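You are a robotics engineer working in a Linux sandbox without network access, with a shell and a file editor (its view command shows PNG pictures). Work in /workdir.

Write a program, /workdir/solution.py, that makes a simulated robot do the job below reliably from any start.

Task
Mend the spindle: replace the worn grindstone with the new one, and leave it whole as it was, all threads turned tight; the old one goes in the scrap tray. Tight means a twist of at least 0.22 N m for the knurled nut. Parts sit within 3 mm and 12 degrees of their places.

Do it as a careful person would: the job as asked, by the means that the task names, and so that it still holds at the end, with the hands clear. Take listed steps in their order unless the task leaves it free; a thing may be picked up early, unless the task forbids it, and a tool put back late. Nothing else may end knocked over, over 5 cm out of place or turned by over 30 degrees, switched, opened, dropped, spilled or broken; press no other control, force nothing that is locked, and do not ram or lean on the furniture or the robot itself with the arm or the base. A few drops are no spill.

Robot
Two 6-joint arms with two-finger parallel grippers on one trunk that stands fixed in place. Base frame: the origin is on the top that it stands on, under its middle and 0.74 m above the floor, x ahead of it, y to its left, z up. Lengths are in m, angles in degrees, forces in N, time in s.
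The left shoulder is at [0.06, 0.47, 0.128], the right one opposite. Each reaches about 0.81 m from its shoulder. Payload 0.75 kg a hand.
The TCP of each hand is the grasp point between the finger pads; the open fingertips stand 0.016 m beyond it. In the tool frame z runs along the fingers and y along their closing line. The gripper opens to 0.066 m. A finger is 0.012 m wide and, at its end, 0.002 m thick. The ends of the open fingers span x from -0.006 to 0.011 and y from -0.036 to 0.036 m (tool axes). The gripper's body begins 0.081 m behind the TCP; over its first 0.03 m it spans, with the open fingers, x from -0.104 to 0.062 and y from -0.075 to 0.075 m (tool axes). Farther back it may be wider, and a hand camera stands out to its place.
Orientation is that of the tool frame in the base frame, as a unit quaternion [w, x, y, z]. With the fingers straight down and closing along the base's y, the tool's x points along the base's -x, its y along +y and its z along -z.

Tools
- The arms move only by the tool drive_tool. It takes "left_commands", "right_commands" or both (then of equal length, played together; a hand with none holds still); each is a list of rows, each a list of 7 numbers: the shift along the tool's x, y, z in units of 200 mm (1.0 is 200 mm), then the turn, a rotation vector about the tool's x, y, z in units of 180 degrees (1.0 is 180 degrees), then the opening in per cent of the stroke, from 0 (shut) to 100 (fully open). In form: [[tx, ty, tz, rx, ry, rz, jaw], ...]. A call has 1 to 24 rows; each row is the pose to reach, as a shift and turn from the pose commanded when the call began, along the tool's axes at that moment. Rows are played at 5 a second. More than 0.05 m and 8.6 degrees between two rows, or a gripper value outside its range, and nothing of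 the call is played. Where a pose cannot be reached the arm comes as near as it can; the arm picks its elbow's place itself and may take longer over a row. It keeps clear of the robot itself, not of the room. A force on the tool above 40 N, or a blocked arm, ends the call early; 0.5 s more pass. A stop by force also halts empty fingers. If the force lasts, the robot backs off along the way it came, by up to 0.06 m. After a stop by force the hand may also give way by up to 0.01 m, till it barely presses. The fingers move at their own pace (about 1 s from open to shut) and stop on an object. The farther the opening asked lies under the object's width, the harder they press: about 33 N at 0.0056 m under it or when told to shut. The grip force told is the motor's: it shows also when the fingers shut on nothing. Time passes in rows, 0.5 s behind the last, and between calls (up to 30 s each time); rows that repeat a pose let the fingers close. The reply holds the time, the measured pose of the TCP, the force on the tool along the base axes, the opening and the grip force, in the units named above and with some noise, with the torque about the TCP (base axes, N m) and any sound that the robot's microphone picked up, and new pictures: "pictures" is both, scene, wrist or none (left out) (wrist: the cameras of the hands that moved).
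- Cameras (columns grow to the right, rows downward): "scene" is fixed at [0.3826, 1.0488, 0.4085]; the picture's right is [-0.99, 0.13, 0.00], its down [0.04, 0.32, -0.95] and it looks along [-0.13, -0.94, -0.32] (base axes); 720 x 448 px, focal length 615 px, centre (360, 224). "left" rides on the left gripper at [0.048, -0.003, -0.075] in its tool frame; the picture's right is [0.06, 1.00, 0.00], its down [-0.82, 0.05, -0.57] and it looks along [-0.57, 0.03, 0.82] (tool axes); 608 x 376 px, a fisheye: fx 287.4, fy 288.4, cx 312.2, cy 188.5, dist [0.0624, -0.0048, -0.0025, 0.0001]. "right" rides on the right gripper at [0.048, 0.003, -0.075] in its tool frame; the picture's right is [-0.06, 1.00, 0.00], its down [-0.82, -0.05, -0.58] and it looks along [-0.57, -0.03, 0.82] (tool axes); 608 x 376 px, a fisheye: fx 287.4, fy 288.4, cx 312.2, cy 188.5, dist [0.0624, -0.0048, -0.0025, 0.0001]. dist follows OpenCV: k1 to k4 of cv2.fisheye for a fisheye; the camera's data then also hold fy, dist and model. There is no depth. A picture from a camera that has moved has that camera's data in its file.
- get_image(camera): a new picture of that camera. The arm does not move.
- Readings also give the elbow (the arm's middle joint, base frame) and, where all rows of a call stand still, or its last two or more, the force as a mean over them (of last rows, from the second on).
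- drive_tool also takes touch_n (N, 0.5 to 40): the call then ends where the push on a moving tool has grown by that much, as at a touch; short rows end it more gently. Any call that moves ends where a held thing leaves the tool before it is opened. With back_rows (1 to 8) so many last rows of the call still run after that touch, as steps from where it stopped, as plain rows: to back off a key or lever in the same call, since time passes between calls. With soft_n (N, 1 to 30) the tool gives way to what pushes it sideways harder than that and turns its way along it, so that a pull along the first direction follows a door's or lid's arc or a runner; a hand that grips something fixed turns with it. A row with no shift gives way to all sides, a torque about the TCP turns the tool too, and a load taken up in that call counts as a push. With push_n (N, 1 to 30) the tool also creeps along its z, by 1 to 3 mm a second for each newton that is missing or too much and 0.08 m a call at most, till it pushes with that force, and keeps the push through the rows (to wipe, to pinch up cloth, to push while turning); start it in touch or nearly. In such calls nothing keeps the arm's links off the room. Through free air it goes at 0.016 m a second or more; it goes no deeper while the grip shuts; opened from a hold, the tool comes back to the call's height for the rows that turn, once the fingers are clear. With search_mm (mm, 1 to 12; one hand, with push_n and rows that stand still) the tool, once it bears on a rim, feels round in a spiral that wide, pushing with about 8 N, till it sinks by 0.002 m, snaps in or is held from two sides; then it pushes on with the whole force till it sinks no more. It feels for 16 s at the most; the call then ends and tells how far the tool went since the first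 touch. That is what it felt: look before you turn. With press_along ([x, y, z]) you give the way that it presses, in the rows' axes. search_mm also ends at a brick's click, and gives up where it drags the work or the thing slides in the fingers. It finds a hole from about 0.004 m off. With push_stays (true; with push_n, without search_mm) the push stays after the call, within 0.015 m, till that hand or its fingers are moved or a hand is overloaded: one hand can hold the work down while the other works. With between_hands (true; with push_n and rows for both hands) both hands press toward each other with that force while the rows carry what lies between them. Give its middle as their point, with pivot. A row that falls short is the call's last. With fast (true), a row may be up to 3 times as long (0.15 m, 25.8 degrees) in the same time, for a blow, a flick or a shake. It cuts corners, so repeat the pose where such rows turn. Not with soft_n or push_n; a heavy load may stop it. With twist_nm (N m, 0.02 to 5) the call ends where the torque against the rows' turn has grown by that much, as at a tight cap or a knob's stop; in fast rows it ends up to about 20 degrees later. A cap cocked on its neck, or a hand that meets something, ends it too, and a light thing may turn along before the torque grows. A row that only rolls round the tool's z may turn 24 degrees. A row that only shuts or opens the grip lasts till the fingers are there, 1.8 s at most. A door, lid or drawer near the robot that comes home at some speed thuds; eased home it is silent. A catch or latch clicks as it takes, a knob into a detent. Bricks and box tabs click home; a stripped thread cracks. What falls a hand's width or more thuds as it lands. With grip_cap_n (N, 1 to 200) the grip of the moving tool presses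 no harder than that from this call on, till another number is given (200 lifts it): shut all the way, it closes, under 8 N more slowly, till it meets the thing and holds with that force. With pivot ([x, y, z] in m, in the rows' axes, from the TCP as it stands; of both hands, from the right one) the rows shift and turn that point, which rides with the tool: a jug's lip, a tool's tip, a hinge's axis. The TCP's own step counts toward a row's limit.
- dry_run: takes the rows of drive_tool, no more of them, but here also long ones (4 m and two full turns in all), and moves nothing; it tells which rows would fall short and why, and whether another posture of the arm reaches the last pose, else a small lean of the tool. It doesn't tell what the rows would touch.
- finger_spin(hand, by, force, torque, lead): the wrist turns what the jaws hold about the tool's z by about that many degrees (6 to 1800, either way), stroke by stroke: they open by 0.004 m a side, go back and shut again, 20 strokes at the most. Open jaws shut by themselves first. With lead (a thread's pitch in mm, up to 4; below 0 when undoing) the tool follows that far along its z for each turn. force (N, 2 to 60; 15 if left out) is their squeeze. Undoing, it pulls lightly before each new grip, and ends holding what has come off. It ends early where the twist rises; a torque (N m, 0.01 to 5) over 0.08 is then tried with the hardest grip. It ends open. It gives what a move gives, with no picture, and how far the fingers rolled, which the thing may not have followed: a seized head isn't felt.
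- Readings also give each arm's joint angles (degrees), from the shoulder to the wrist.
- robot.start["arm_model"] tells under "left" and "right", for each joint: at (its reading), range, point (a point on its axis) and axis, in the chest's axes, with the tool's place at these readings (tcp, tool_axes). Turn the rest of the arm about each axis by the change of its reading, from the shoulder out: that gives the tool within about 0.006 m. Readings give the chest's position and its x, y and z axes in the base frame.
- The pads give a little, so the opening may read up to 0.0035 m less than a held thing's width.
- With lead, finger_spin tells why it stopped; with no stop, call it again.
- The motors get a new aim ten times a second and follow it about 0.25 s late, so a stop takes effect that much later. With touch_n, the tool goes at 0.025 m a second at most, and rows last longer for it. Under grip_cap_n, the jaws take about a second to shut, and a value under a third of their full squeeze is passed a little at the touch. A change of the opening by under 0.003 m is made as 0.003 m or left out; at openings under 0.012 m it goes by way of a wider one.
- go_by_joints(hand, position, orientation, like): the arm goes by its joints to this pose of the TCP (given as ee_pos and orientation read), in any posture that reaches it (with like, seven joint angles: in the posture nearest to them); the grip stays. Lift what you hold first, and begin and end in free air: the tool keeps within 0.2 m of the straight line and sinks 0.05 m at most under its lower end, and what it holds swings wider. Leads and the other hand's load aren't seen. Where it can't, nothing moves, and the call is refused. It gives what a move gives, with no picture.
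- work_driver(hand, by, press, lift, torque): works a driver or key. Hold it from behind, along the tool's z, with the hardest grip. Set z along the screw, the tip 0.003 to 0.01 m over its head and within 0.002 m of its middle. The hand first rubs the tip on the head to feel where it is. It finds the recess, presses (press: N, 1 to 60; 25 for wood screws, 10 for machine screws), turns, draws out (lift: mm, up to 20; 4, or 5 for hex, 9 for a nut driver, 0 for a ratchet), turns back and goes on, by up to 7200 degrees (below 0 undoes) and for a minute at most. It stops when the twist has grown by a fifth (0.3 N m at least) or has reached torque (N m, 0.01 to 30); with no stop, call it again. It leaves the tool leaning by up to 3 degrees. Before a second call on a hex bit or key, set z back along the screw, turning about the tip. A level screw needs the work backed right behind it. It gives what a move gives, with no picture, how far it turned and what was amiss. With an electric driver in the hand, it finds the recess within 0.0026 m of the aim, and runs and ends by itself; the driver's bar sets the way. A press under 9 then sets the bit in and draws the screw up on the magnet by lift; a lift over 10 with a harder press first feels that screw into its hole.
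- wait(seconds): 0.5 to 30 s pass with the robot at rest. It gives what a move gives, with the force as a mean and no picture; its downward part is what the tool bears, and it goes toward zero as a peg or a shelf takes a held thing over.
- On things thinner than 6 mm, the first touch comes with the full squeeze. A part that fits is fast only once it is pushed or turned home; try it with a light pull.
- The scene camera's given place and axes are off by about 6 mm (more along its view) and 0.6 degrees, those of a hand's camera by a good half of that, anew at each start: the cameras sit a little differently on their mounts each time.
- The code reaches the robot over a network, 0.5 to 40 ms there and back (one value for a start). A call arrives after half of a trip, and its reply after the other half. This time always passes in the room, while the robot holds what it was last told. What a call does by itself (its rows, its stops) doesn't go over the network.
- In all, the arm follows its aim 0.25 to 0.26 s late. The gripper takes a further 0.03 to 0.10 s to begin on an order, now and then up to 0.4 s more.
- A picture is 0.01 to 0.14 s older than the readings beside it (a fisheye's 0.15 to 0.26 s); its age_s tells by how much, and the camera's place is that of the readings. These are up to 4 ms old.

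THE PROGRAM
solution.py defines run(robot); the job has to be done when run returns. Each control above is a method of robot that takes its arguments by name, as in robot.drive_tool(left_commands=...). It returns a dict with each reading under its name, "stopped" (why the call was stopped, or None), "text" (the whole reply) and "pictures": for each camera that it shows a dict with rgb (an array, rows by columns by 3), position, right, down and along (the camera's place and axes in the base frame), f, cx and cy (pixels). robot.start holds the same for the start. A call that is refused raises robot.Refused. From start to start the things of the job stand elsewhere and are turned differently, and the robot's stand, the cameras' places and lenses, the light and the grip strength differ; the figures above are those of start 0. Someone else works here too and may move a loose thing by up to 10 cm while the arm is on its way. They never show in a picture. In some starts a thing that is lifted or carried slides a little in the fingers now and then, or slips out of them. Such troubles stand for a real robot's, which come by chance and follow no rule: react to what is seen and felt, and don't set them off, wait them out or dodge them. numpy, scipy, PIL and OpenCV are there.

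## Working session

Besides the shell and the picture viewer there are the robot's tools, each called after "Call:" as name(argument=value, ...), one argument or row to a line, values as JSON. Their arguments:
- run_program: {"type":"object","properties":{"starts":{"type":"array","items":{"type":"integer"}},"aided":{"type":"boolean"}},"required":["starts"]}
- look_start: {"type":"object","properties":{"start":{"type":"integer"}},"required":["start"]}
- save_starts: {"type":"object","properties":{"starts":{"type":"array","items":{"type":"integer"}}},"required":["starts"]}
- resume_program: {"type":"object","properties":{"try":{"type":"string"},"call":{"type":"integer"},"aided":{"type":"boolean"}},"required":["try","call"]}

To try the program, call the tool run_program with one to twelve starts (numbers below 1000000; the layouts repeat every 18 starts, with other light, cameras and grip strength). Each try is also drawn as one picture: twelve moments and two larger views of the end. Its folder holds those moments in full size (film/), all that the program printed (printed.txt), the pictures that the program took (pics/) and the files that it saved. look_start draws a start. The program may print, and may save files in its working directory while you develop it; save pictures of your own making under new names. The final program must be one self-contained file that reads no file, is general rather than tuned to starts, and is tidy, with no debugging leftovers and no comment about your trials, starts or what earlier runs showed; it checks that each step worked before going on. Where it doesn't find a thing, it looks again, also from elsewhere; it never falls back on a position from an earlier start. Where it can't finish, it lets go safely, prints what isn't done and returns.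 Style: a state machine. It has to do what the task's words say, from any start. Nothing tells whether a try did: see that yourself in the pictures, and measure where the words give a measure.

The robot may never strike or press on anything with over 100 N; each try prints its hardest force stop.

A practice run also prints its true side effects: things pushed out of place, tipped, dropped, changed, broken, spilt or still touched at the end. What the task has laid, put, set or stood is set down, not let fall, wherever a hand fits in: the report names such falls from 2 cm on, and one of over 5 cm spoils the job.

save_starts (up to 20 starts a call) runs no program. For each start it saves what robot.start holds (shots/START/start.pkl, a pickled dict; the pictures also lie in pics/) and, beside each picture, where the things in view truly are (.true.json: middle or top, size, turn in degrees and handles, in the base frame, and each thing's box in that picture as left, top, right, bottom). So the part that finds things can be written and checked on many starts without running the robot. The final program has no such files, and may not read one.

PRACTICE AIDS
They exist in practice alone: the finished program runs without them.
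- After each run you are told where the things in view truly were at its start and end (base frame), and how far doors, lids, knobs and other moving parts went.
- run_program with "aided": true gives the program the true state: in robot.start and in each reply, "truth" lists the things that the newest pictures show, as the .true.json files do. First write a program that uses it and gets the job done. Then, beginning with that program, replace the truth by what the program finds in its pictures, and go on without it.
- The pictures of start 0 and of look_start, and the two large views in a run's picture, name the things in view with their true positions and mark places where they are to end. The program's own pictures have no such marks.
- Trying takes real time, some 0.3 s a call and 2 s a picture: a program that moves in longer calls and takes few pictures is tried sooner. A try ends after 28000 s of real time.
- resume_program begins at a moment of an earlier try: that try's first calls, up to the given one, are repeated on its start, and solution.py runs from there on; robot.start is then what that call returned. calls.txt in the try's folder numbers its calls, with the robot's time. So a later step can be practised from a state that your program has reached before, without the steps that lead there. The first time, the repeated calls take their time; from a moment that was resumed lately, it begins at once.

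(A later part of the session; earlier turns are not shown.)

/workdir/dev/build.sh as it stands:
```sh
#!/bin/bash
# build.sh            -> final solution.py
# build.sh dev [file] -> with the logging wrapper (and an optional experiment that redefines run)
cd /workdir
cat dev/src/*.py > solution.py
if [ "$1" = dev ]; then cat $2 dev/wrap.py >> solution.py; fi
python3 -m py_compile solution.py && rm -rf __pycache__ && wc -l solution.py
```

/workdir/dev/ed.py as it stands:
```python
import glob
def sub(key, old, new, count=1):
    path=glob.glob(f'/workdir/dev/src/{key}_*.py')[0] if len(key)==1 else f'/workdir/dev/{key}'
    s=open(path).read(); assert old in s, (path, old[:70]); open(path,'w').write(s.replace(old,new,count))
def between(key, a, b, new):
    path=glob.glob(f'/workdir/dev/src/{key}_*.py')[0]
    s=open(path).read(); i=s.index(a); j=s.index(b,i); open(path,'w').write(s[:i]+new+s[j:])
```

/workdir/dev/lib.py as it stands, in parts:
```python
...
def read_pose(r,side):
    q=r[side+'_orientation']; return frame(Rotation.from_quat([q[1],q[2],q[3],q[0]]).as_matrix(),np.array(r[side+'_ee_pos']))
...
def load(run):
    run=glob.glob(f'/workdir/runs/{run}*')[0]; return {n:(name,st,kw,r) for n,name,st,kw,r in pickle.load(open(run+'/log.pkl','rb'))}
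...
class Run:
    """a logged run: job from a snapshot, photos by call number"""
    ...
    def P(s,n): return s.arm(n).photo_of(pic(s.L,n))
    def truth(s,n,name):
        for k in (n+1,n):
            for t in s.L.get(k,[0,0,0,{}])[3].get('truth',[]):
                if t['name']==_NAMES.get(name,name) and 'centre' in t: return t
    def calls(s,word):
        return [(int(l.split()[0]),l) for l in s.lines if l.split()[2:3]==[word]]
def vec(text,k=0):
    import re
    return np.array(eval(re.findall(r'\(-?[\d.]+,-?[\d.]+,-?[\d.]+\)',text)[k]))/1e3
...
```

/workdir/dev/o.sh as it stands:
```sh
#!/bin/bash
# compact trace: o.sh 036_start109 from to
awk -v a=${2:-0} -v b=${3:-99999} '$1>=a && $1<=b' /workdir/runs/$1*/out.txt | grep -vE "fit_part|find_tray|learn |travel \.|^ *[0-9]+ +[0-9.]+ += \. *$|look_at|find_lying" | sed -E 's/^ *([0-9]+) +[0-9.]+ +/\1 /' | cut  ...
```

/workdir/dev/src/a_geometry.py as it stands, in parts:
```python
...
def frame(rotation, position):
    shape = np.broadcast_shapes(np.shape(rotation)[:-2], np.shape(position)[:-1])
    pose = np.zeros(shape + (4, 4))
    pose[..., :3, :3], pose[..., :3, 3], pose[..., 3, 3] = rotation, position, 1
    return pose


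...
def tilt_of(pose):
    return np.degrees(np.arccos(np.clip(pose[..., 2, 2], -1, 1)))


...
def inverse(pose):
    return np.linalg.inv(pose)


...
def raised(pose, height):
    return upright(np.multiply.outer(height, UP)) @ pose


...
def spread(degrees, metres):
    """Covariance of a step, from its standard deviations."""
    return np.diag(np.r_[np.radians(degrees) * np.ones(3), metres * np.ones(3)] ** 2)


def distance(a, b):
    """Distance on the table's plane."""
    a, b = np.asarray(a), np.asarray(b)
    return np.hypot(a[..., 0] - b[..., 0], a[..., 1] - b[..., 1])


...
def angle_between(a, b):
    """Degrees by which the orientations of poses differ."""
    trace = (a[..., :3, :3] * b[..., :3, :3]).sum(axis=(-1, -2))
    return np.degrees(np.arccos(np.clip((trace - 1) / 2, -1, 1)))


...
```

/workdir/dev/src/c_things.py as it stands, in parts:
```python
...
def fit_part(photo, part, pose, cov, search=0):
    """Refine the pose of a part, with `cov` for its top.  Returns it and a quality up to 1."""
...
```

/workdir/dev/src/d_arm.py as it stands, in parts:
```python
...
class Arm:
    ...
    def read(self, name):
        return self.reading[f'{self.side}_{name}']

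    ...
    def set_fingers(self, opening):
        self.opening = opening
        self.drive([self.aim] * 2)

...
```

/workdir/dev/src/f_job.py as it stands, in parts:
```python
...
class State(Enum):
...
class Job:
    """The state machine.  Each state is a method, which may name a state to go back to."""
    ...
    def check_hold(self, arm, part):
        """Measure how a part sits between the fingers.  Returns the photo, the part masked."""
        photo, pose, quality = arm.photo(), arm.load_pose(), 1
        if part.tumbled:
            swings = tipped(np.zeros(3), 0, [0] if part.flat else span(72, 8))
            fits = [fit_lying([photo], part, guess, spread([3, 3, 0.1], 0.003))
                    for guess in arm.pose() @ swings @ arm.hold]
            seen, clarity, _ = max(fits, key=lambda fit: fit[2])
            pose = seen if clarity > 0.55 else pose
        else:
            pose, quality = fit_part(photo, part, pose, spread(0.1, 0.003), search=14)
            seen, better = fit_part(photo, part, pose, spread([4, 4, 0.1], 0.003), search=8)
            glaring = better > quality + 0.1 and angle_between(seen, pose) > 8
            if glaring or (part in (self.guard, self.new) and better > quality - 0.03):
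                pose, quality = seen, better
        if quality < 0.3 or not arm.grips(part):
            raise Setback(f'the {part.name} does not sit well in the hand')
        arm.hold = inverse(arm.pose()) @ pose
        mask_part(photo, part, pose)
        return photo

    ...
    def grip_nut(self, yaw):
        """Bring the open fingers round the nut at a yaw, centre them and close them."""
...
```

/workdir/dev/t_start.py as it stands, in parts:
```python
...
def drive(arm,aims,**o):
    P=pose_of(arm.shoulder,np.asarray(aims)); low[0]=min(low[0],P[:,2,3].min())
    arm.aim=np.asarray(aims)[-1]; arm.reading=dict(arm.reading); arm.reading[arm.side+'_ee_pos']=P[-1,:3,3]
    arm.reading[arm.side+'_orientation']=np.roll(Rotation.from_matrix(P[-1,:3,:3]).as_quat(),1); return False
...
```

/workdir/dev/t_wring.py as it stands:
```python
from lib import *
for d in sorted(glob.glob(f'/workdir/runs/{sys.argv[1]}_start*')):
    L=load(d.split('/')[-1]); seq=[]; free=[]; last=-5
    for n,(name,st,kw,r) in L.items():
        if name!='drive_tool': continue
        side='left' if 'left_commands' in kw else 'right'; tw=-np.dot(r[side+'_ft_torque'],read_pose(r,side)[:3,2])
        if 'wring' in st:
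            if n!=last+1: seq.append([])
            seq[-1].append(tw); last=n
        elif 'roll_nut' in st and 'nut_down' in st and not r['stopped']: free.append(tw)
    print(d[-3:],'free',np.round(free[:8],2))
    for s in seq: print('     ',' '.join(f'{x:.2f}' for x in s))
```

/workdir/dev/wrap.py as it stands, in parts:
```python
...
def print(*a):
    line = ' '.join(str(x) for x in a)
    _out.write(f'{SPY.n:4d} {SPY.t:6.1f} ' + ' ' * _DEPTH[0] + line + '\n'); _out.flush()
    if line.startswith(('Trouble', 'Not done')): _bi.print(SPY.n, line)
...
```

```bash
cd /workdir && cat > dev/t_hold.py <<'E'
"""replay the later check_hold calls of each carry, with and without slide guesses"""
import sys; sys.path.insert(0,'/workdir/dev')
from lib import *
def old(job,part,photo,pose,slides):
    fits=[(*fit_part(photo,part,raised(pose,-s),spread(0.1,0.003),search=14),s) for s in slides]
    pose,quality,_=max(fits,key=lambda f:f[1]-5*f[2])
    seen,better=fit_part(photo,part,pose,spread([4,4,0.1],0.003),search=8)
    glaring=better>quality+0.1 and angle_between(seen,pose)>8
    if glaring or (part in (job.guard,job.new) and better>quality-0.03): pose,quality=seen,better
    return pose,quality
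N=0
for d in sorted(sum((glob.glob(f'/workdir/runs/{p}*') for p in sys.argv[1:]),[])):
    R=Run(d.split('/')[-1]); job=R.job; hold=None
    ns=[n for n in R.L if R.L[n][0]=='get_image' and 'check_hold' in R.L[n][1]]
    lines={n:l for n,l in R.calls('check_hold')}
    for n in ns:
        arm=R.arm(n); l=lines.get(n)
        if l:
            part=next(p for p in job.parts if f' {p.name} =' in l); tip=float(l.split('tip ')[1].split()[0])
        if 'take_hold' in R.L[n][1]:
            hold=frame(arm.pose()[:3,:3].T,vec(l)) if l and tip<8 else None; continue
        if hold is None: continue
        part.place='hand'; photo=R.P(n); P=arm.pose(); N+=1
        a,qa=old(job,part,photo,P@hold,[0]); b,qb=old(job,part,photo,P@hold,[0,.006,.012])
        ha,hb=inverse(P)@a,inverse(P)@b
        if np.linalg.norm(ha[:3,3]-hb[:3,3])>.001 or qb<.6 or abs(hb[2,3]-hold[2,3])>.003:
            t=R.truth(n,part.name)
            print(d[-12:],n,part.name,'prior',np.round(hold[:3,3]*1e3,1),'old',np.round(ha[:3,3]*1e3,1),round(qa,2),round(tilt_of(a)),'new',np.round(hb[:3,3]*1e3,1),round(qb,2),round(tilt_of(b)),'true tilt',t and t.get('tilt'))
        hold=hb
print(N)
E
python3 dev/t_hold.py 046 043 2>&1 | cut -c1-200
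```

```text
043_start150 308 worn stone prior [ 1.7 -0.6 20.3] old [ 2.   1.3 20.5] 0.58 1 new [ 2.   1.3 20.5] 0.58 1 true tilt 1
043_start153 199 nut prior [-0.6 -0.2 19. ] old [ 1.4  0.3 22. ] 0.86 1 new [ 1.4  0.3 22. ] 0.86 1 true tilt 1
043_start156 167 nut prior [ 2.5  0.4 17.3] old [ 1.9  0.3 21.3] 0.94 0 new [ 1.9  0.3 21.3] 0.94 0 true tilt 1
043_start157 201 nut prior [ 0.6  0.1 17.9] old [ 0.6  0.2 23. ] 0.91 1 new [ 0.6  0.2 23. ] 0.91 1 true tilt 0
043_start157 299 new stone prior [ 4.3 -0.1 20.3] old [ 3.9  0.  24.7] 0.8 2 new [ 3.9  0.  24.7] 0.8 2 true tilt 2
043_start159 262 worn stone prior [ 0.3  0.6 22. ] old [-0.1  0.  25.9] 0.66 1 new [-0.1  0.  25.9] 0.66 1 true tilt 2
043_start160 148 nut prior [ 2.9 -0.1 15.3] old [ 1.8  0.1 21.4] 0.81 0 new [ 1.8  0.1 21.4] 0.81 0 true tilt 1
043_start160 219 worn stone prior [ 0.9  0.4 21.4] old [ 1.2  0.3 21.4] 0.55 1 new [ 1.2  0.3 21.4] 0.55 1 true tilt 1
043_start161 51 guard prior [  0.6   1.3 132.7] old [ -5.5   1.6 136.4] 0.79 3 new [ -5.5   1.6 136.4] 0.78 3 true tilt 0
043_start161 160 nut prior [ 3.1  0.1 16.9] old [ 0.7 -1.4 20.2] 0.89 2 new [ 0.7 -1.4 20.2] 0.89 2 true tilt 0
043_start161 596 guard prior [  0.2  -1.2 133.5] old [  0.7  -1.1 137.7] 0.78 1 new [  0.7  -1.1 137.7] 0.78 1 true tilt 0
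046_start187 587 guard prior [  0.5   0.3 134.8] old [  2.9   1.1 138.1] 0.92 1 new [  2.9   1.1 138.1] 0.92 1 true tilt 0
046_start188 164 nut prior [ 2.8  0.  16. ] old [ 1.8  0.  21.8] 0.91 2 new [ 1.8  0.  21.8] 0.91 2 true tilt 0
046_start188 191 flange prior [ 2.1  0.1 20.1] old [ 2.1 -0.1 25.9] 0.83 1 new [ 2.1 -0.1 25.9] 0.83 1 true tilt 0
046_start188 221 worn stone prior [-0.   0.1 22.1] old [ 0.3 -0.2 21.9] 0.55 1 new [ 0.3 -0.2 21.9] 0.55 1 true tilt 0
046_start189 293 worn stone prior [ 0.9 -0.2 21.3] old [ 1.5 -1.  20.8] 0.6 0 new [ 1.5 -1.  20.8] 0.6 0 true tilt 0
046_start190 167 nut prior [ 1.7 -0.  16.2] old [ 2.3 -0.1 19.3] 0.94 0 new [ 2.3 -0.1 19.3] 0.94 0 true tilt 0
046_start190 386 flange prior [ 2.3  0.1 21.5] old [ 2.6  0.  26.6] 0.76 1 new [ 2.6  0.  26.6] 0.76 1 true tilt 1
046_start192 161 nut prior [ 2.4  0.7 16.8] old [ 3.8 -0.  21. ] 0.99 1 new [ 3.8 -0.  21. ] 0.99 1 true tilt 0
046_start192 221 worn stone prior [ 0.7  0.1 21. ] old [ 0.6  0.6 21.1] 0.58 1 new [ 0.6  0.6 21.1] 0.58 1 true tilt 0
046_start196 50 guard prior [ -0.2   1.3 134.2] old [  4.7   1.  139.8] 0.94 2 new [  4.7   1.  139.8] 0.94 2 true tilt 1
046_start196 160 nut prior [ 1.2 -0.1 17.4] old [ 1.1  0.4 22.1] 0.71 0 new [ 1.1  0.4 22.1] 0.71 0 true tilt 1
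046_start196 217 worn stone prior [ 0.5  0.4 21.4] old [ 0.1  0.2 23.9] 0.59 1 new [ 0.1  0.2 23.9] 0.59 1 true tilt 1
046_start197 59 guard prior [ -0.6  -1.8 132.7] old [  8.    3.5 135.9] 0.28 3 new [-10.8  -1.6 144.3] 0.93 6 true tilt 5
224
```

```bash
cd /workdir && python3 - <<'E'
import sys; sys.path.insert(0,'/workdir/dev')
from ed import *
sub('f',"""            pose, quality = fit_part(photo, part, pose, spread(0.1, 0.003), search=14)
            seen, better""","""            slides = [fit_part(photo, part, raised(pose, -slide), spread(0.1, 0.003), search=14)
                      for slide in (0, 0.006, 0.012)]
            pose, quality = slides[np.argmax([fit[1] - 0.03 * k for k, fit in enumerate(slides)])]
            seen, better""")
E
cat > dev/t_moved.py <<'E'
"""when did the leaflet or the tray move?"""
import sys; sys.path.insert(0,'/workdir/dev')
from lib import *
for d in sorted(sum((glob.glob(f'/workdir/runs/{p}*') for p in sys.argv[1:]),[])):
    L=load(d.split('/')[-1]); last={}
    for n in sorted(L):
        for t in L[n][3].get('truth',[]):
            if t['name'] in('leaflet','scrap tray') and 'centre' in t:
                p=last.get(t['name'])
                if p is None: last[t['name']]=(n,t)
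                elif distance(p[1]['centre'],t['centre'])>.0025:
                    print(d[-12:],t['name'],p[0],n,L[n][1][1:5],p[1]['centre'],t['centre'],p[1]['yaw'],t['yaw']); last[t['name']]=(n,t)
                else: last[t['name']]=(n,p[1])
E
python3 dev/t_moved.py 046 043 | cut -c1-220
```

```text
046_start197 scrap tray 77 78 ['follow', 'travel', 'go', 'hover'] [0.481, -0.301, 0.011] [0.482, -0.298, 0.011] 127.0 126.0
046_start197 leaflet 104 105 ['follow', 'move', 'take', 'take_off'] [0.174, -0.282, 0.133] [0.181, -0.276, 0.133] 149.0 151.0
```

```bash
cd /workdir; dev/o.sh 046_start190 255 330 200
```

```text
259 lower left (138.8,7.0,25.9) y20/l15 5 = False miss (0.5,0.8,0.8) F [-0.2, 1.1, 1.2]
261 check_hold left new stone = . hold (-0.7,0.0,22.2) w 0.0565 tip 0.3 err(1.6,1.3,4.3) tilt 0 yaw 79.0
261 = True w 0.0565 hold (-0.7,0.0,22.2)
262 = left 
262 fit_on left
263 ** stopped: stopped in row 16 (left hand): the held thing left the tool; the commanded pose is now the measured one heard: None
263 Trouble while trying to fit the new stone: the left arm did not get there: stopped in row 16 (left hand): the held thing left the tool; the commanded pose is now the measured one
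263 recover 
265 new_in 
265 seek new stone
265 put new stone (247.1,178.9,61.0)@20 = None tilt 0 to 0 mid (247.1,178.9,73.5) true (114.0,-4.0,13.0) tilt 180
267 track . new stone = False (247.1,178.9,61.0) err(133.1,182.9,61.0) tilt 180 yaw -87.0
269 examine new stone (113.7,-5.3,13.0)
273 put new stone (113.4,-2.5,1.0)@-20 = None tilt 1 to -49 mid (113.4,-2.5,13.5) true (114.0,-4.0,13.0) tilt 180
273 = True 
273 bring new stone spindle
273 take new stone spindle
273 choose_grip new stone spindle = (right, 0.066, (118.4,-4.3,23.6) y-20/l25) 
273 take_hold right new stone (118.4,-4.3,23.6) y-20/l25 0.066
277 spot . new stone (113.4,-2.5,1.0) 0.12 = True (115.2,-7.6,-1.1) err(1.2,-3.6,-1.1) tilt 180 yaw -87.0
283 settle right (120.2,-9.4,45.5) y-20/l25 = None miss (-0.7,0.2,2.2) 0.4deg
284 spot . new stone (115.2,-7.6,-1.1) 0.03 = True (114.5,-7.7,-0.2) err(0.5,-3.7,-0.2) tilt 180 yaw -87.0
292 lower right (119.5,-9.5,22.3) y-20/l25 5 = False miss (-0.6,-0.2,-1.2) F [0.5, 0.8, 2.3]
294 check_hold right new stone = . hold (-5.5,0.3,20.5) w 0.0572 tip 0.5 err(1.2,-3.2,-0.0) tilt 180 yaw -87.0
294 = True w 0.0572 hold (-5.5,0.3,20.5)
295 = right 
295 fit_on right
295 = False 
295 park right spindle
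295 choose_spot right spindle = (200.0,-20.0,0.0)@30 
297 check_hold right new stone = . hold (-4.6,0.4,20.5) w 0.0572 tip 1.1 err(-0.4,-3.1,1.1) tilt 179 yaw -37.0
297 set_down right (200.0,-20.0,0.0)@30
307 lower right (204.2,-17.9,2.5) y30/l25 5 = True miss (0.2,0.1,19.0) F [-0.3, -0.3, 4.4]
307 put new stone (200.2,-19.9,1.1)@30 = None tilt 0 to -54 mid (200.2,-19.9,13.6) true (200.0,-16.0,13.0) tilt 180
309 let_go right table = None 
309 take new stone spindle
309 choose_grip new stone spindle = (left, 0.066, (203.1,-18.8,24.2) y20/l5) 
309 take_hold left new stone (203.1,-18.8,24.2) y20/l5 0.066
313 spot . new stone (200.2,-19.9,1.1) 0.12 = True (202.1,-14.7,3.1) err(2.1,1.3,3.1) tilt 180 yaw -37.0
319 settle left (205.0,-13.7,50.2) y20/l5 = None miss (0.5,-0.2,0.4) 0.3deg
320 spot . new stone (202.1,-14.7,3.1) 0.03 = True (201.8,-14.7,2.7) err(1.8,1.3,2.7) tilt 180 yaw -37.0
327 lower left (204.7,-13.6,25.9) y20/l5 5 = False miss (-0.4,0.1,-0.2) F [-0.4, 0.5, 1.9]
329 check_hold left new stone = . hold (1.8,0.3,20.9) w 0.0565 tip 0.3 err(1.0,1.5,4.7) tilt 180 yaw -36.0
329 = True w 0.0565 hold (1.8,0.3,20.9)
330 = left 
330 fit_on left
```

```bash
cd /workdir && dev/build.sh dev
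```

```text
2223 solution.py
```

Call:
run_program(
  starts=[198,199,200,201,202,203,204,207,209,211,213,215],
  aided=true,
)

```text
start 198: the program ran to its end; ended at 600 s after 542 calls; force stops 0; side effects: none; picture: runs/047_start198/film.png
truly, at the start (base frame, m): new grindstone middle [0.165, 0.057, 0.013], turned 56.0 degrees; clamp flange middle [0.247, 0.177, 0.093], turned -135.0 degrees; knurled nut middle [0.247, 0.177, 0.107], turned -135.0 degrees; wheel guard middle [0.248, 0.177, 0.08], turned -135.0 degrees; worn grindstone middle [0.247, 0.177, 0.074], turned -135.0 degrees; scrap tray top [0.453, 0.396, 0.004], turned -135.0 degrees; scrap tray middle [0.453, 0.396, 0.011], turned -135.0 degrees; leaflet middle [0.398, 0.029, 0.133], turned -136.0 degrees
truly, at the end (base frame, m): new grindstone middle [0.247, 0.177, 0.074], turned 16.0 degrees; clamp flange middle [0.247, 0.177, 0.093], turned -134.0 degrees; knurled nut middle [0.247, 0.177, 0.107], turned -62.0 degrees; wheel guard middle [0.248, 0.177, 0.08], turned -136.0 degrees; worn grindstone middle [0.453, 0.397, 0.017], turned -94.0 degrees; scrap tray top [0.453, 0.396, 0.004], turned -135.0 degrees; scrap tray middle [0.453, 0.396, 0.011], turned -135.0 degrees
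451 Trouble while trying to tighten the nut: the nut took only 0.30 N m
calls 542 t 599.9 real 1137 from 19:14:04 cpu 44

start 199: the program ran to its end; ended at 615 s after 522 calls; force stops 0; side effects: none; picture: runs/047_start199/film.png
truly, at the start (base frame, m): new grindstone middle [0.23, 0.049, 0.013], turned -135.0 degrees; clamp flange middle [0.177, 0.177, 0.093], turned -135.0 degrees; wheel guard middle [0.177, 0.177, 0.08], turned -135.0 degrees; worn grindstone middle [0.177, 0.177, 0.074], turned -135.0 degrees; scrap tray top [0.382, 0.396, 0.004], turned -135.0 degrees; scrap tray middle [0.382, 0.396, 0.011], turned -135.0 degrees; leaflet middle [0.289, -0.129, 0.133], turned -140.0 degrees
truly, at the end (base frame, m): new grindstone middle [0.176, 0.177, 0.074], turned -96.0 degrees; wheel guard middle [0.177, 0.177, 0.08], turned -136.0 degrees; worn grindstone middle [0.384, 0.396, 0.017], turned -68.0 degrees; scrap tray top [0.382, 0.396, 0.004], turned -135.0 degrees; scrap tray middle [0.382, 0.396, 0.011], turned -135.0 degrees; leaflet middle [0.289, -0.129, 0.133], turned -140.0 degrees
219 Trouble while trying to put the worn stone in the scrap tray: the left arm did not get there: stopped in row 7 (left hand): the held thing left the tool; the commanded pose is now the measured one
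calls 522 t 614.7 real 1078 from 19:15:08 cpu 42

start 200: the program ran to its end; ended at 590 s after 497 calls; force stops 0; side effects: none; picture: runs/047_start200/film.png
truly, at the start (base frame, m): new grindstone middle [0.192, 0.027, 0.013], turned 18.0 degrees; clamp flange middle [0.247, 0.177, 0.093], turned -135.0 degrees; knurled nut middle [0.247, 0.177, 0.107], turned -135.0 degrees; wheel guard middle [0.248, 0.177, 0.08], turned -135.0 degrees; worn grindstone middle [0.247, 0.177, 0.074], turned -135.0 degrees; scrap tray top [0.453, 0.396, 0.004], turned -135.0 degrees; scrap tray middle [0.453, 0.396, 0.011], turned -135.0 degrees
truly, at the end (base frame, m): new grindstone middle [0.247, 0.177, 0.074], turned -63.0 degrees; clamp flange middle [0.247, 0.177, 0.093], turned 144.0 degrees; wheel guard middle [0.248, 0.177, 0.08], turned -136.0 degrees; worn grindstone middle [0.455, 0.399, 0.017], turned -85.0 degrees; scrap tray top [0.454, 0.396, 0.004], turned -135.0 degrees; scrap tray middle [0.454, 0.396, 0.011], turned -135.0 degrees
calls 497 t 589.7 real 1051 from 19:15:21 cpu 47

start 201: the program ran to its end; ended at 856 s after 635 calls; force stops 0; side effects: none; picture: runs/047_start201/film.png
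truly, at the start (base frame, m): new grindstone middle [0.183, 0.276, 0.013], turned -14.0 degrees; clamp flange middle [0.15, 0.0, 0.093], turned 90.0 degrees; wheel guard middle [0.15, 0.0, 0.08], turned 90.0 degrees; worn grindstone middle [0.15, 0.0, 0.074], turned 90.0 degrees; scrap tray top [0.16, -0.3, 0.004], turned 90.0 degrees; scrap tray middle [0.16, -0.3, 0.011], turned 90.0 degrees
truly, at the end (base frame, m): new grindstone middle [0.15, 0.0, 0.074], turned 26.0 degrees; clamp flange middle [0.15, 0.0, 0.093], turned -141.0 degrees; wheel guard middle [0.15, 0.0, 0.08], turned 92.0 degrees; worn grindstone middle [0.155, -0.298, 0.017], turned -70.0 degrees; scrap tray top [0.16, -0.3, 0.004], turned 90.0 degrees; scrap tray middle [0.16, -0.3, 0.011], turned 90.0 degrees
calls 635 t 855.8 real 1397 from 19:15:23 cpu 53

start 202: the program ran to its end; ended at 801 s after 597 calls; force stops 0; side effects: none; picture: runs/047_start202/film.png
truly, at the start (base frame, m): new grindstone middle [0.169, 0.275, 0.013], turned -93.0 degrees; clamp flange middle [0.15, 0.1, 0.093], turned 90.0 degrees; knurled nut middle [0.15, 0.1, 0.107], turned 90.0 degrees; wheel guard middle [0.15, 0.1, 0.08], turned 90.0 degrees; worn grindstone middle [0.15, 0.1, 0.074], turned 90.0 degrees; scrap tray top [0.16, -0.2, 0.004], turned 90.0 degrees; scrap tray middle [0.16, -0.2, 0.011], turned 90.0 degrees
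truly, at the end (base frame, m): new grindstone middle [0.15, 0.1, 0.074], turned -104.0 degrees; clamp flange middle [0.15, 0.1, 0.093], turned 94.0 degrees; knurled nut middle [0.15, 0.1, 0.107], turned -170.0 degrees; wheel guard middle [0.15, 0.1, 0.08], turned 94.0 degrees; worn grindstone middle [0.161, -0.205, 0.017], turned -30.0 degrees; scrap tray top [0.16, -0.2, 0.004], turned 90.0 degrees; scrap tray middle [0.16, -0.2, 0.011], turned 90.0 degrees
calls 597 t 800.9 real 1435 from 19:14:06 cpu 51

start 203: the program ran to its end; ended at 666 s after 571 calls; force stops 0; side effects: none; picture: runs/047_start203/film.png
truly, at the start (base frame, m): new grindstone middle [0.115, 0.082, 0.013], turned 161.0 degrees; clamp flange middle [0.247, 0.177, 0.093], turned -135.0 degrees; wheel guard middle [0.248, 0.177, 0.08], turned -135.0 degrees; worn grindstone middle [0.247, 0.177, 0.074], turned -135.0 degrees; scrap tray top [0.453, 0.396, 0.004], turned -135.0 degrees; scrap tray middle [0.453, 0.396, 0.011], turned -135.0 degrees
truly, at the end (base frame, m): new grindstone middle [0.247, 0.176, 0.074], turned 153.0 degrees; clamp flange middle [0.248, 0.176, 0.093], turned -136.0 degrees; wheel guard middle [0.248, 0.177, 0.08], turned -135.0 degrees; worn grindstone middle [0.453, 0.395, 0.017], turned -95.0 degrees; scrap tray top [0.453, 0.396, 0.004], turned -135.0 degrees; scrap tray middle [0.453, 0.396, 0.011], turned -135.0 degrees
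289 Trouble while trying to fit the new stone: the left arm did not get there: stopped in row 8 (left hand): the held thing left the tool; the commanded pose is now the measured one
482 Trouble while trying to tighten the nut: the nut took only 0.30 N m
calls 571 t 666.1 real 1254 from 19:14:00 cpu 65

start 204: the program ran to its end; ended at 852 s after 655 calls; force stops 0; side effects: none; picture: runs/047_start204/film.png
truly, at the start (base frame, m): new grindstone middle [0.189, 0.289, 0.013], turned 136.0 degrees; clamp flange middle [0.15, 0.1, 0.093], turned 90.0 degrees; wheel guard middle [0.15, 0.1, 0.08], turned 90.0 degrees; worn grindstone middle [0.15, 0.1, 0.074], turned 90.0 degrees; scrap tray top [0.16, -0.2, 0.004], turned 90.0 degrees; scrap tray middle [0.16, -0.2, 0.011], turned 90.0 degrees
truly, at the end (base frame, m): new grindstone middle [0.15, 0.1, 0.074], turned 156.0 degrees; clamp flange middle [0.15, 0.1, 0.093], turned 100.0 degrees; wheel guard middle [0.15, 0.1, 0.08], turned 89.0 degrees; worn grindstone middle [0.157, -0.198, 0.017], turned 140.0 degrees; scrap tray top [0.16, -0.2, 0.004], turned 90.0 degrees; scrap tray middle [0.16, -0.2, 0.011], turned 90.0 degrees
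calls 655 t 851.5 real 1514 from 19:14:04 cpu 53

start 207: the program ran to its end; ended at 800 s after 584 calls; force stops 0; side effects: none; picture: runs/047_start207/film.png
truly, at the start (base frame, m): new grindstone middle [0.239, 0.307, 0.013], turned 34.0 degrees; clamp flange middle [0.15, 0.1, 0.093], turned 90.0 degrees; wheel guard middle [0.15, 0.1, 0.08], turned 90.0 degrees; worn grindstone middle [0.15, 0.1, 0.074], turned 90.0 degrees; scrap tray top [0.16, -0.2, 0.004], turned 90.0 degrees; scrap tray middle [0.16, -0.2, 0.011], turned 90.0 degrees
truly, at the end (base frame, m): new grindstone middle [0.15, 0.1, 0.074], turned 64.0 degrees; clamp flange middle [0.15, 0.1, 0.093], turned 86.0 degrees; wheel guard middle [0.15, 0.1, 0.08], turned 91.0 degrees; worn grindstone middle [0.162, -0.203, 0.017], turned -40.0 degrees; scrap tray top [0.16, -0.2, 0.004], turned 90.0 degrees; scrap tray middle [0.16, -0.2, 0.011], turned 90.0 degrees
calls 584 t 800.0 real 1324 from 19:15:22 cpu 50

start 209: the program ran to its end; ended at 846 s after 705 calls; force stops 0; side effects: none; picture: runs/047_start209/film.png
truly, at the start (base frame, m): new grindstone middle [0.029, -0.114, 0.013], turned -49.0 degrees; clamp flange middle [0.177, 0.106, 0.093], turned -135.0 degrees; wheel guard middle [0.177, 0.106, 0.08], turned -135.0 degrees; worn grindstone middle [0.177, 0.106, 0.074], turned -135.0 degrees; scrap tray top [0.382, 0.325, 0.004], turned -135.0 degrees; scrap tray middle [0.382, 0.325, 0.011], turned -135.0 degrees; leaflet middle [0.435, 0.031, 0.133], turned -138.0 degrees
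truly, at the end (base frame, m): new grindstone middle [0.177, 0.106, 0.074], turned 177.0 degrees; clamp flange middle [0.177, 0.106, 0.093], turned 34.0 degrees; wheel guard middle [0.177, 0.106, 0.08], turned -133.0 degrees; worn grindstone middle [0.377, 0.329, 0.017], turned -125.0 degrees; scrap tray top [0.382, 0.325, 0.004], turned -135.0 degrees; scrap tray middle [0.382, 0.325, 0.011], turned -135.0 degrees
372 Trouble while trying to fit the new stone: the right arm did not get there: stopped in row 1 (right hand): the held thing left the tool; the commanded pose is now the measured one
582 Trouble while trying to tighten the nut: the nut took only 0.34 N m
599 Trouble while trying to tighten the nut: the nut took only 0.34 N m
calls 705 t 846.4 real 1475 from 19:14:38 cpu 109

start 211: the program ran to its end; ended at 773 s after 653 calls; force stops 0; side effects: none; picture: runs/047_start211/film.png
truly, at the start (base frame, m): new grindstone middle [0.198, 0.14, 0.013], turned 20.0 degrees; clamp flange middle [0.177, -0.035, 0.093], turned 135.0 degrees; wheel guard middle [0.177, -0.036, 0.08], turned 135.0 degrees; worn grindstone middle [0.177, -0.035, 0.074], turned 135.0 degrees; scrap tray top [0.396, -0.24, 0.004], turned 135.0 degrees; scrap tray middle [0.396, -0.24, 0.011], turned 135.0 degrees
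truly, at the end (base frame, m): new grindstone middle [0.177, -0.036, 0.074], turned 33.0 degrees; clamp flange middle [0.177, -0.035, 0.093], turned 122.0 degrees; knurled nut middle [0.177, -0.035, 0.107], turned 173.0 degrees; wheel guard middle [0.177, -0.036, 0.08], turned 137.0 degrees; worn grindstone middle [0.398, -0.233, 0.017], turned 170.0 degrees; scrap tray top [0.397, -0.24, 0.004], turned 135.0 degrees; scrap tray middle [0.397, -0.24, 0.011], turned 135.0 degrees
332 Trouble while trying to fit the new stone: the right arm did not get there: stopped in row 6 (right hand): the held thing left the tool; the commanded pose is now the measured one
calls 653 t 772.5 real 1320 from 19:14:37 cpu 63

start 213: the program ran to its end; ended at 837 s after 619 calls; force stops 0; side effects: none; picture: runs/047_start213/film.png
truly, at the start (base frame, m): new grindstone middle [0.091, 0.278, 0.013], turned -117.0 degrees; clamp flange middle [0.15, 0.1, 0.093], turned 90.0 degrees; wheel guard middle [0.15, 0.1, 0.08], turned 90.0 degrees; worn grindstone middle [0.15, 0.1, 0.074], turned 90.0 degrees; scrap tray top [0.16, -0.2, 0.004], turned 90.0 degrees; scrap tray middle [0.16, -0.2, 0.011], turned 90.0 degrees
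truly, at the end (base frame, m): new grindstone middle [0.15, 0.1, 0.074], turned -127.0 degrees; clamp flange middle [0.15, 0.1, 0.093], turned 69.0 degrees; wheel guard middle [0.15, 0.1, 0.08], turned 92.0 degrees; worn grindstone middle [0.156, -0.202, 0.017], turned 51.0 degrees; scrap tray top [0.16, -0.2, 0.004], turned 90.0 degrees; scrap tray middle [0.16, -0.2, 0.011], turned 90.0 degrees
535 Trouble while trying to tighten the nut: the nut took only 0.33 N m
calls 619 t 837.3 real 1384 from 19:14:32 cpu 46

start 215: the program ran to its end; ended at 668 s after 554 calls; force stops 0; side effects: none; picture: runs/047_start215/film.png
truly, at the start (base frame, m): new grindstone middle [0.073, 0.101, 0.013], turned -167.0 degrees; clamp flange middle [0.248, -0.106, 0.093], turned 135.0 degrees; knurled nut middle [0.248, -0.106, 0.107], turned 135.0 degrees; wheel guard middle [0.247, -0.106, 0.08], turned 135.0 degrees; worn grindstone middle [0.248, -0.106, 0.074], turned 135.0 degrees; scrap tray top [0.481, -0.301, 0.004], turned 127.0 degrees; leaflet middle [0.174, -0.282, 0.133], turned 149.0 degrees; scrap tray middle [0.481, -0.301, 0.011], turned 127.0 degrees
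truly, at the end (base frame, m): new grindstone middle [0.248, -0.106, 0.074], turned -86.0 degrees; clamp flange middle [0.247, -0.106, 0.093], turned 135.0 degrees; knurled nut middle [0.248, -0.106, 0.107], turned -139.0 degrees; wheel guard middle [0.247, -0.106, 0.08], turned 139.0 degrees; worn grindstone middle [0.482, -0.296, 0.017], turned 95.0 degrees; scrap tray top [0.481, -0.301, 0.004], turned 127.0 degrees; leaflet middle [0.174, -0.282, 0.133], turned 149.0 degrees; scrap tray middle [0.481, -0.301, 0.011], turned 127.0 degrees
calls 554 t 667.7 real 1172 from 19:14:40 cpu 55
```

```bash
cd /workdir; python3 dev/t_moved.py 047 044 041 040 039 038 037 036 035 033 032 2>&1 | cut -c1-200 | head -30; python3 dev/t_wring.py 047 | cut -c1-200 | head -30; cat dev/x8.py | head -60; df -h /workdir | tail -1
```

```text
/033_start73 leaflet 435 436 ['follow', 'travel', 'go', 'run'] [0.289, -0.129, 0.133] [0.302, -0.15, 0.133] -140.0 -146.0
/033_start79 scrap tray 290 291 ['follow', 'travel', 'go', 'run'] [0.453, 0.396, 0.011] [0.457, 0.404, 0.011] -135.0 -132.0
/033_start80 scrap tray 275 276 ['follow', 'travel', 'go', 'hover'] [0.453, 0.396, 0.011] [0.462, 0.407, 0.011] -135.0 -137.0
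/033_start82 leaflet 350 351 ['follow', 'travel', 'go', 'run'] [0.486, -0.027, 0.133] [0.496, -0.038, 0.133] -138.0 -141.0
/033_start88 leaflet 377 378 ['follow', 'travel', 'go', 'run'] [0.453, 0.085, 0.133] [0.459, 0.079, 0.133] -128.0 -130.0
035_start103 leaflet 470 471 ['follow', 'travel', 'go', 'run'] [-0.107, -0.167, 0.133] [-0.112, -0.166, 0.133] 139.0 139.0
035_start104 scrap tray 476 477 ['follow', 'travel', 'go', 'run'] [0.453, 0.396, 0.011] [0.484, 0.396, 0.011] -135.0 -133.0
035_start107 scrap tray 318 319 ['follow', 'travel', 'go', 'run'] [0.481, -0.301, 0.011] [0.478, -0.296, 0.011] 127.0 124.0
035_start107 leaflet 446 447 ['follow', 'travel', 'go', 'run'] [0.174, -0.282, 0.133] [0.17, -0.287, 0.133] 149.0 147.0
035_start107 scrap tray 446 447 ['follow', 'travel', 'go', 'run'] [0.478, -0.296, 0.011] [0.495, -0.298, 0.011] 124.0 118.0
035_start107 scrap tray 447 448 ['drive', 'set_fingers', 'outcome', 'run'] [0.495, -0.298, 0.011] [0.5, -0.296, 0.011] 118.0 115.0
036_start110 scrap tray 644 645 ['follow', 'travel', 'go', 'fit_on'] [0.453, 0.396, 0.011] [0.462, 0.404, 0.011] -135.0 -136.0
036_start125 leaflet 435 436 ['drive', 'follow', 'travel', 'go'] [0.174, -0.282, 0.133] [0.175, -0.279, 0.133] 149.0 149.0
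041_start133 scrap tray 294 295 ['follow', 'travel', 'go', 'fit_on'] [0.453, 0.396, 0.011] [0.456, 0.4, 0.011] -135.0 -136.0
041_start134 scrap tray 46 47 ['drive', 'set_fingers', 'recover', 'attempt'] [0.453, 0.396, 0.011] [0.467, 0.398, 0.011] -135.0 -136.0
041_start136 leaflet 458 459 ['drive', 'follow', 'travel', 'go'] [0.486, -0.027, 0.133] [0.488, -0.025, 0.133] -138.0 -138.0
044_start179 leaflet 46 47 ['follow', 'travel', 'go', 'hover'] [0.174, -0.282, 0.133] [0.166, -0.295, 0.133] 149.0 143.0
198 free [ 0.07  0.01  0.06 -0.    0.07  0.06  0.06 -0.  ]
      0.14 0.27 0.30 0.27 0.18 0.23 0.25 0.07
      0.11 0.10 0.06 0.15 0.22 0.27 0.28 0.41 0.18
199 free [0.08 0.04 0.04 0.03 0.08 0.05 0.01 0.  ]
      0.16 0.22 0.28 0.38 0.19
200 free [0.08 0.07 0.05 0.05 0.07 0.08 0.02 0.01]
      0.09 0.05 0.06 0.12 0.22 0.27 0.31 0.40 0.25
201 free [ 0.02  0.02  0.02 -0.02  0.06  0.01 -0.02  0.02]
      0.12 0.27 0.37 0.21
202 free [0.02 0.02 0.02 0.02 0.09 0.07 0.01 0.13]
      0.09 0.09 0.14 0.27 0.28 0.33 0.41 0.27
203 free [0.08 0.06 0.02 0.01 0.04 0.   0.03 0.05]
      0.13 0.30 0.25 0.22 0.21 0.23 0.19 0.01
      0.04 0.15 0.24 0.24 0.32 0.37 0.20
204 free [0.05 0.08 0.05 0.02 0.06 0.02 0.07 0.06]
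      0.08 0.30 0.33 0.48 0.24
207 free [0.03 0.06 0.03 0.06 0.06 0.02 0.1  0.06]
      0.13 0.26 0.38 0.15
209 free [0.02 0.05 0.05 0.07 0.08 0.05 0.06 0.04]
      0.15 0.24 0.27 0.34 0.33 0.34 0.15
      0.15 0.27 0.22 0.19 0.19 0.13 0.14 0.10 0.22 0.04
      0.18 0.30 0.37 0.21
211 free [ 0.05 -0.    0.04  0.01  0.07  0.07  0.02 -0.04]
      0.17 0.34 0.41 0.20
213 free [0.07 0.08 0.11 0.06 0.07 0.01 0.04 0.1 ]
      0.14 0.12 0.17 0.08 0.06 0.18 0.21 0.28 0.33 0.31 0.16
      0.15 0.24 0.41 0.17
215 free [ 0.08  0.06  0.05  0.04 -0.    0.07  0.03  0.01]
      0.14 0.22 0.27 0.29 0.34 0.38 0.21


_plain_run = run
def run(robot):
    """the real flow, with drops injected while parts are carried"""
    rng = np.random.default_rng(int(robot.start['left_ee_pos'][0] * 1e4) + int(robot.start['right_ee_pos'][1] * -1e4))
    plain = Arm.drive
    todo = {name: int(rng.integers(0, 2)) for name in rng.choice(DROPS, 2, replace=False, p=[.3, .25, .25, .1, .1]).tolist()}
    def drive(arm, aims, **o):
        if arm.load and arm.load.name in todo and len(aims) > 8 and not arm.load.tumbled and _sys._getframe(2).f_code.co_name == 'travel':
            poses = pose_of(arm.shoulder, np.asarray(aims)); z = (poses @ arm.hold)[:, 2, 3]
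            ks = np.nonzero(z[:-2] > 0.06)[0]
            if len(ks):
                todo[arm.load.name] -= 1
                if todo[arm.load.name] < 0:
                    del todo[arm.load.name]; k = rng.choice(ks)
                    _bi.print(SPY.n, 'INJECT', arm.load.name); print('INJECT', arm.load.name)
                    if k > 8: plain(arm, aims[:k - 6]); poses = poses[k - 6:]; k = 6
                    poses = poses[:k + 3]; base = inverse(pose_of(arm.shoulder, arm.aim))
                    steps = np.array([step_of(base @ p) for p in poses])
                    jaw = np.where(np.arange(len(steps)) >= k, min(100, 100 * (arm.load.width + 0.004) / FULL_OPENING), 0)
                    arm.reading = robot.drive_tool(**{arm.side + '_commands': np.c_[steps[:, 3:] / .2, steps[:, :3] / np.pi, jaw].tolist()})
                    arm.aim = joints_of(arm.shoulder, poses[-1]) if not arm.reading['stopped'] else arm.read_joints()
                    raise Setback('injected drop')
        return plain(arm, aims, **o)
    Arm.drive = drive
    extra = [int(rng.integers(0, 3))]
    face, turn = Job.face_guard, Job.turn_nut
    def face_guard(job):
        face(job)
        if extra[0] == 1 and job.state is State.GUARD_ON and not job.guard.tumbled:
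            extra[0] = 0; job.guard.yaw += 18; _bi.print(SPY.n, 'INJECT yaw'); print('INJECT yaw')
    def turn_nut(job, *a, **k):
        r = turn(job, *a, **k)
        if extra[0] == 2 and job.state is State.NUT_DOWN:
            extra[0] = 0; _bi.print(SPY.n, 'INJECT cocked'); print('INJECT cocked'); return True
        return r
    Job.face_guard, Job.turn_nut = face_guard, turn_nut
    _plain_run(robot)
DROPS = ('guard', 'nut', 'flange', 'new stone', 'worn stone')
/dev/vda        252G   15G   67G  19% /
```

```bash
cd /workdir && cat > dev/x9.py <<'E'


_plain_run = run
def run(robot):
    """the real flow; measures the torque that undoes the nut, and misleads the first guard fit"""
    def undo(job, tag):
        arm = job.worker; job.grip_nut(job.stroke[1] - 20); roll = np.radians([0, 0, 0, 0, 0, 0.6]); tw = []
        for _ in range(22):
            arm.drive([arm.aim - roll]); tw.append(np.dot(arm.read('ft_torque'), arm.read_pose()[:3, 2]))
        arm.set_fingers(job.nut.opening)
        print('UNDO', tag, ' '.join(f'{t:.2f}' for t in tw))
    tight, face, turn = Job.nut_tight, Job.face_guard, Job.turn_nut
    todo = {'undo', 'yaw', 'first'}
    if int(robot.start['left_ee_pos'][0] * 1e4) % 2: todo.discard('yaw')
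    def turn_nut(job, *a, **k):
        if 'first' in todo: todo.discard('first'); undo(job, 'original')
        return turn(job, *a, **k)
    def nut_tight(job):
        r = tight(job)
        if r is None and 'undo' in todo:
            todo.discard('undo'); undo(job, f'after {job.twist:.2f}'); job.twist = 0; job.setbacks[State.NUT_TIGHT] = 0
            return State.NUT_DOWN
        return r
    def face_guard(job):
        face(job)
        if 'yaw' in todo and job.state is State.GUARD_ON and not job.guard.tumbled:
            todo.discard('yaw'); job.guard.yaw += 18; _bi.print(SPY.n, 'INJECT yaw'); print('INJECT yaw')
    Job.face_guard, Job.turn_nut, Job.nut_tight = face_guard, turn_nut, nut_tight
    _plain_run(robot)
E
dev/build.sh dev dev/x9.py
```

```text
2252 solution.py
```

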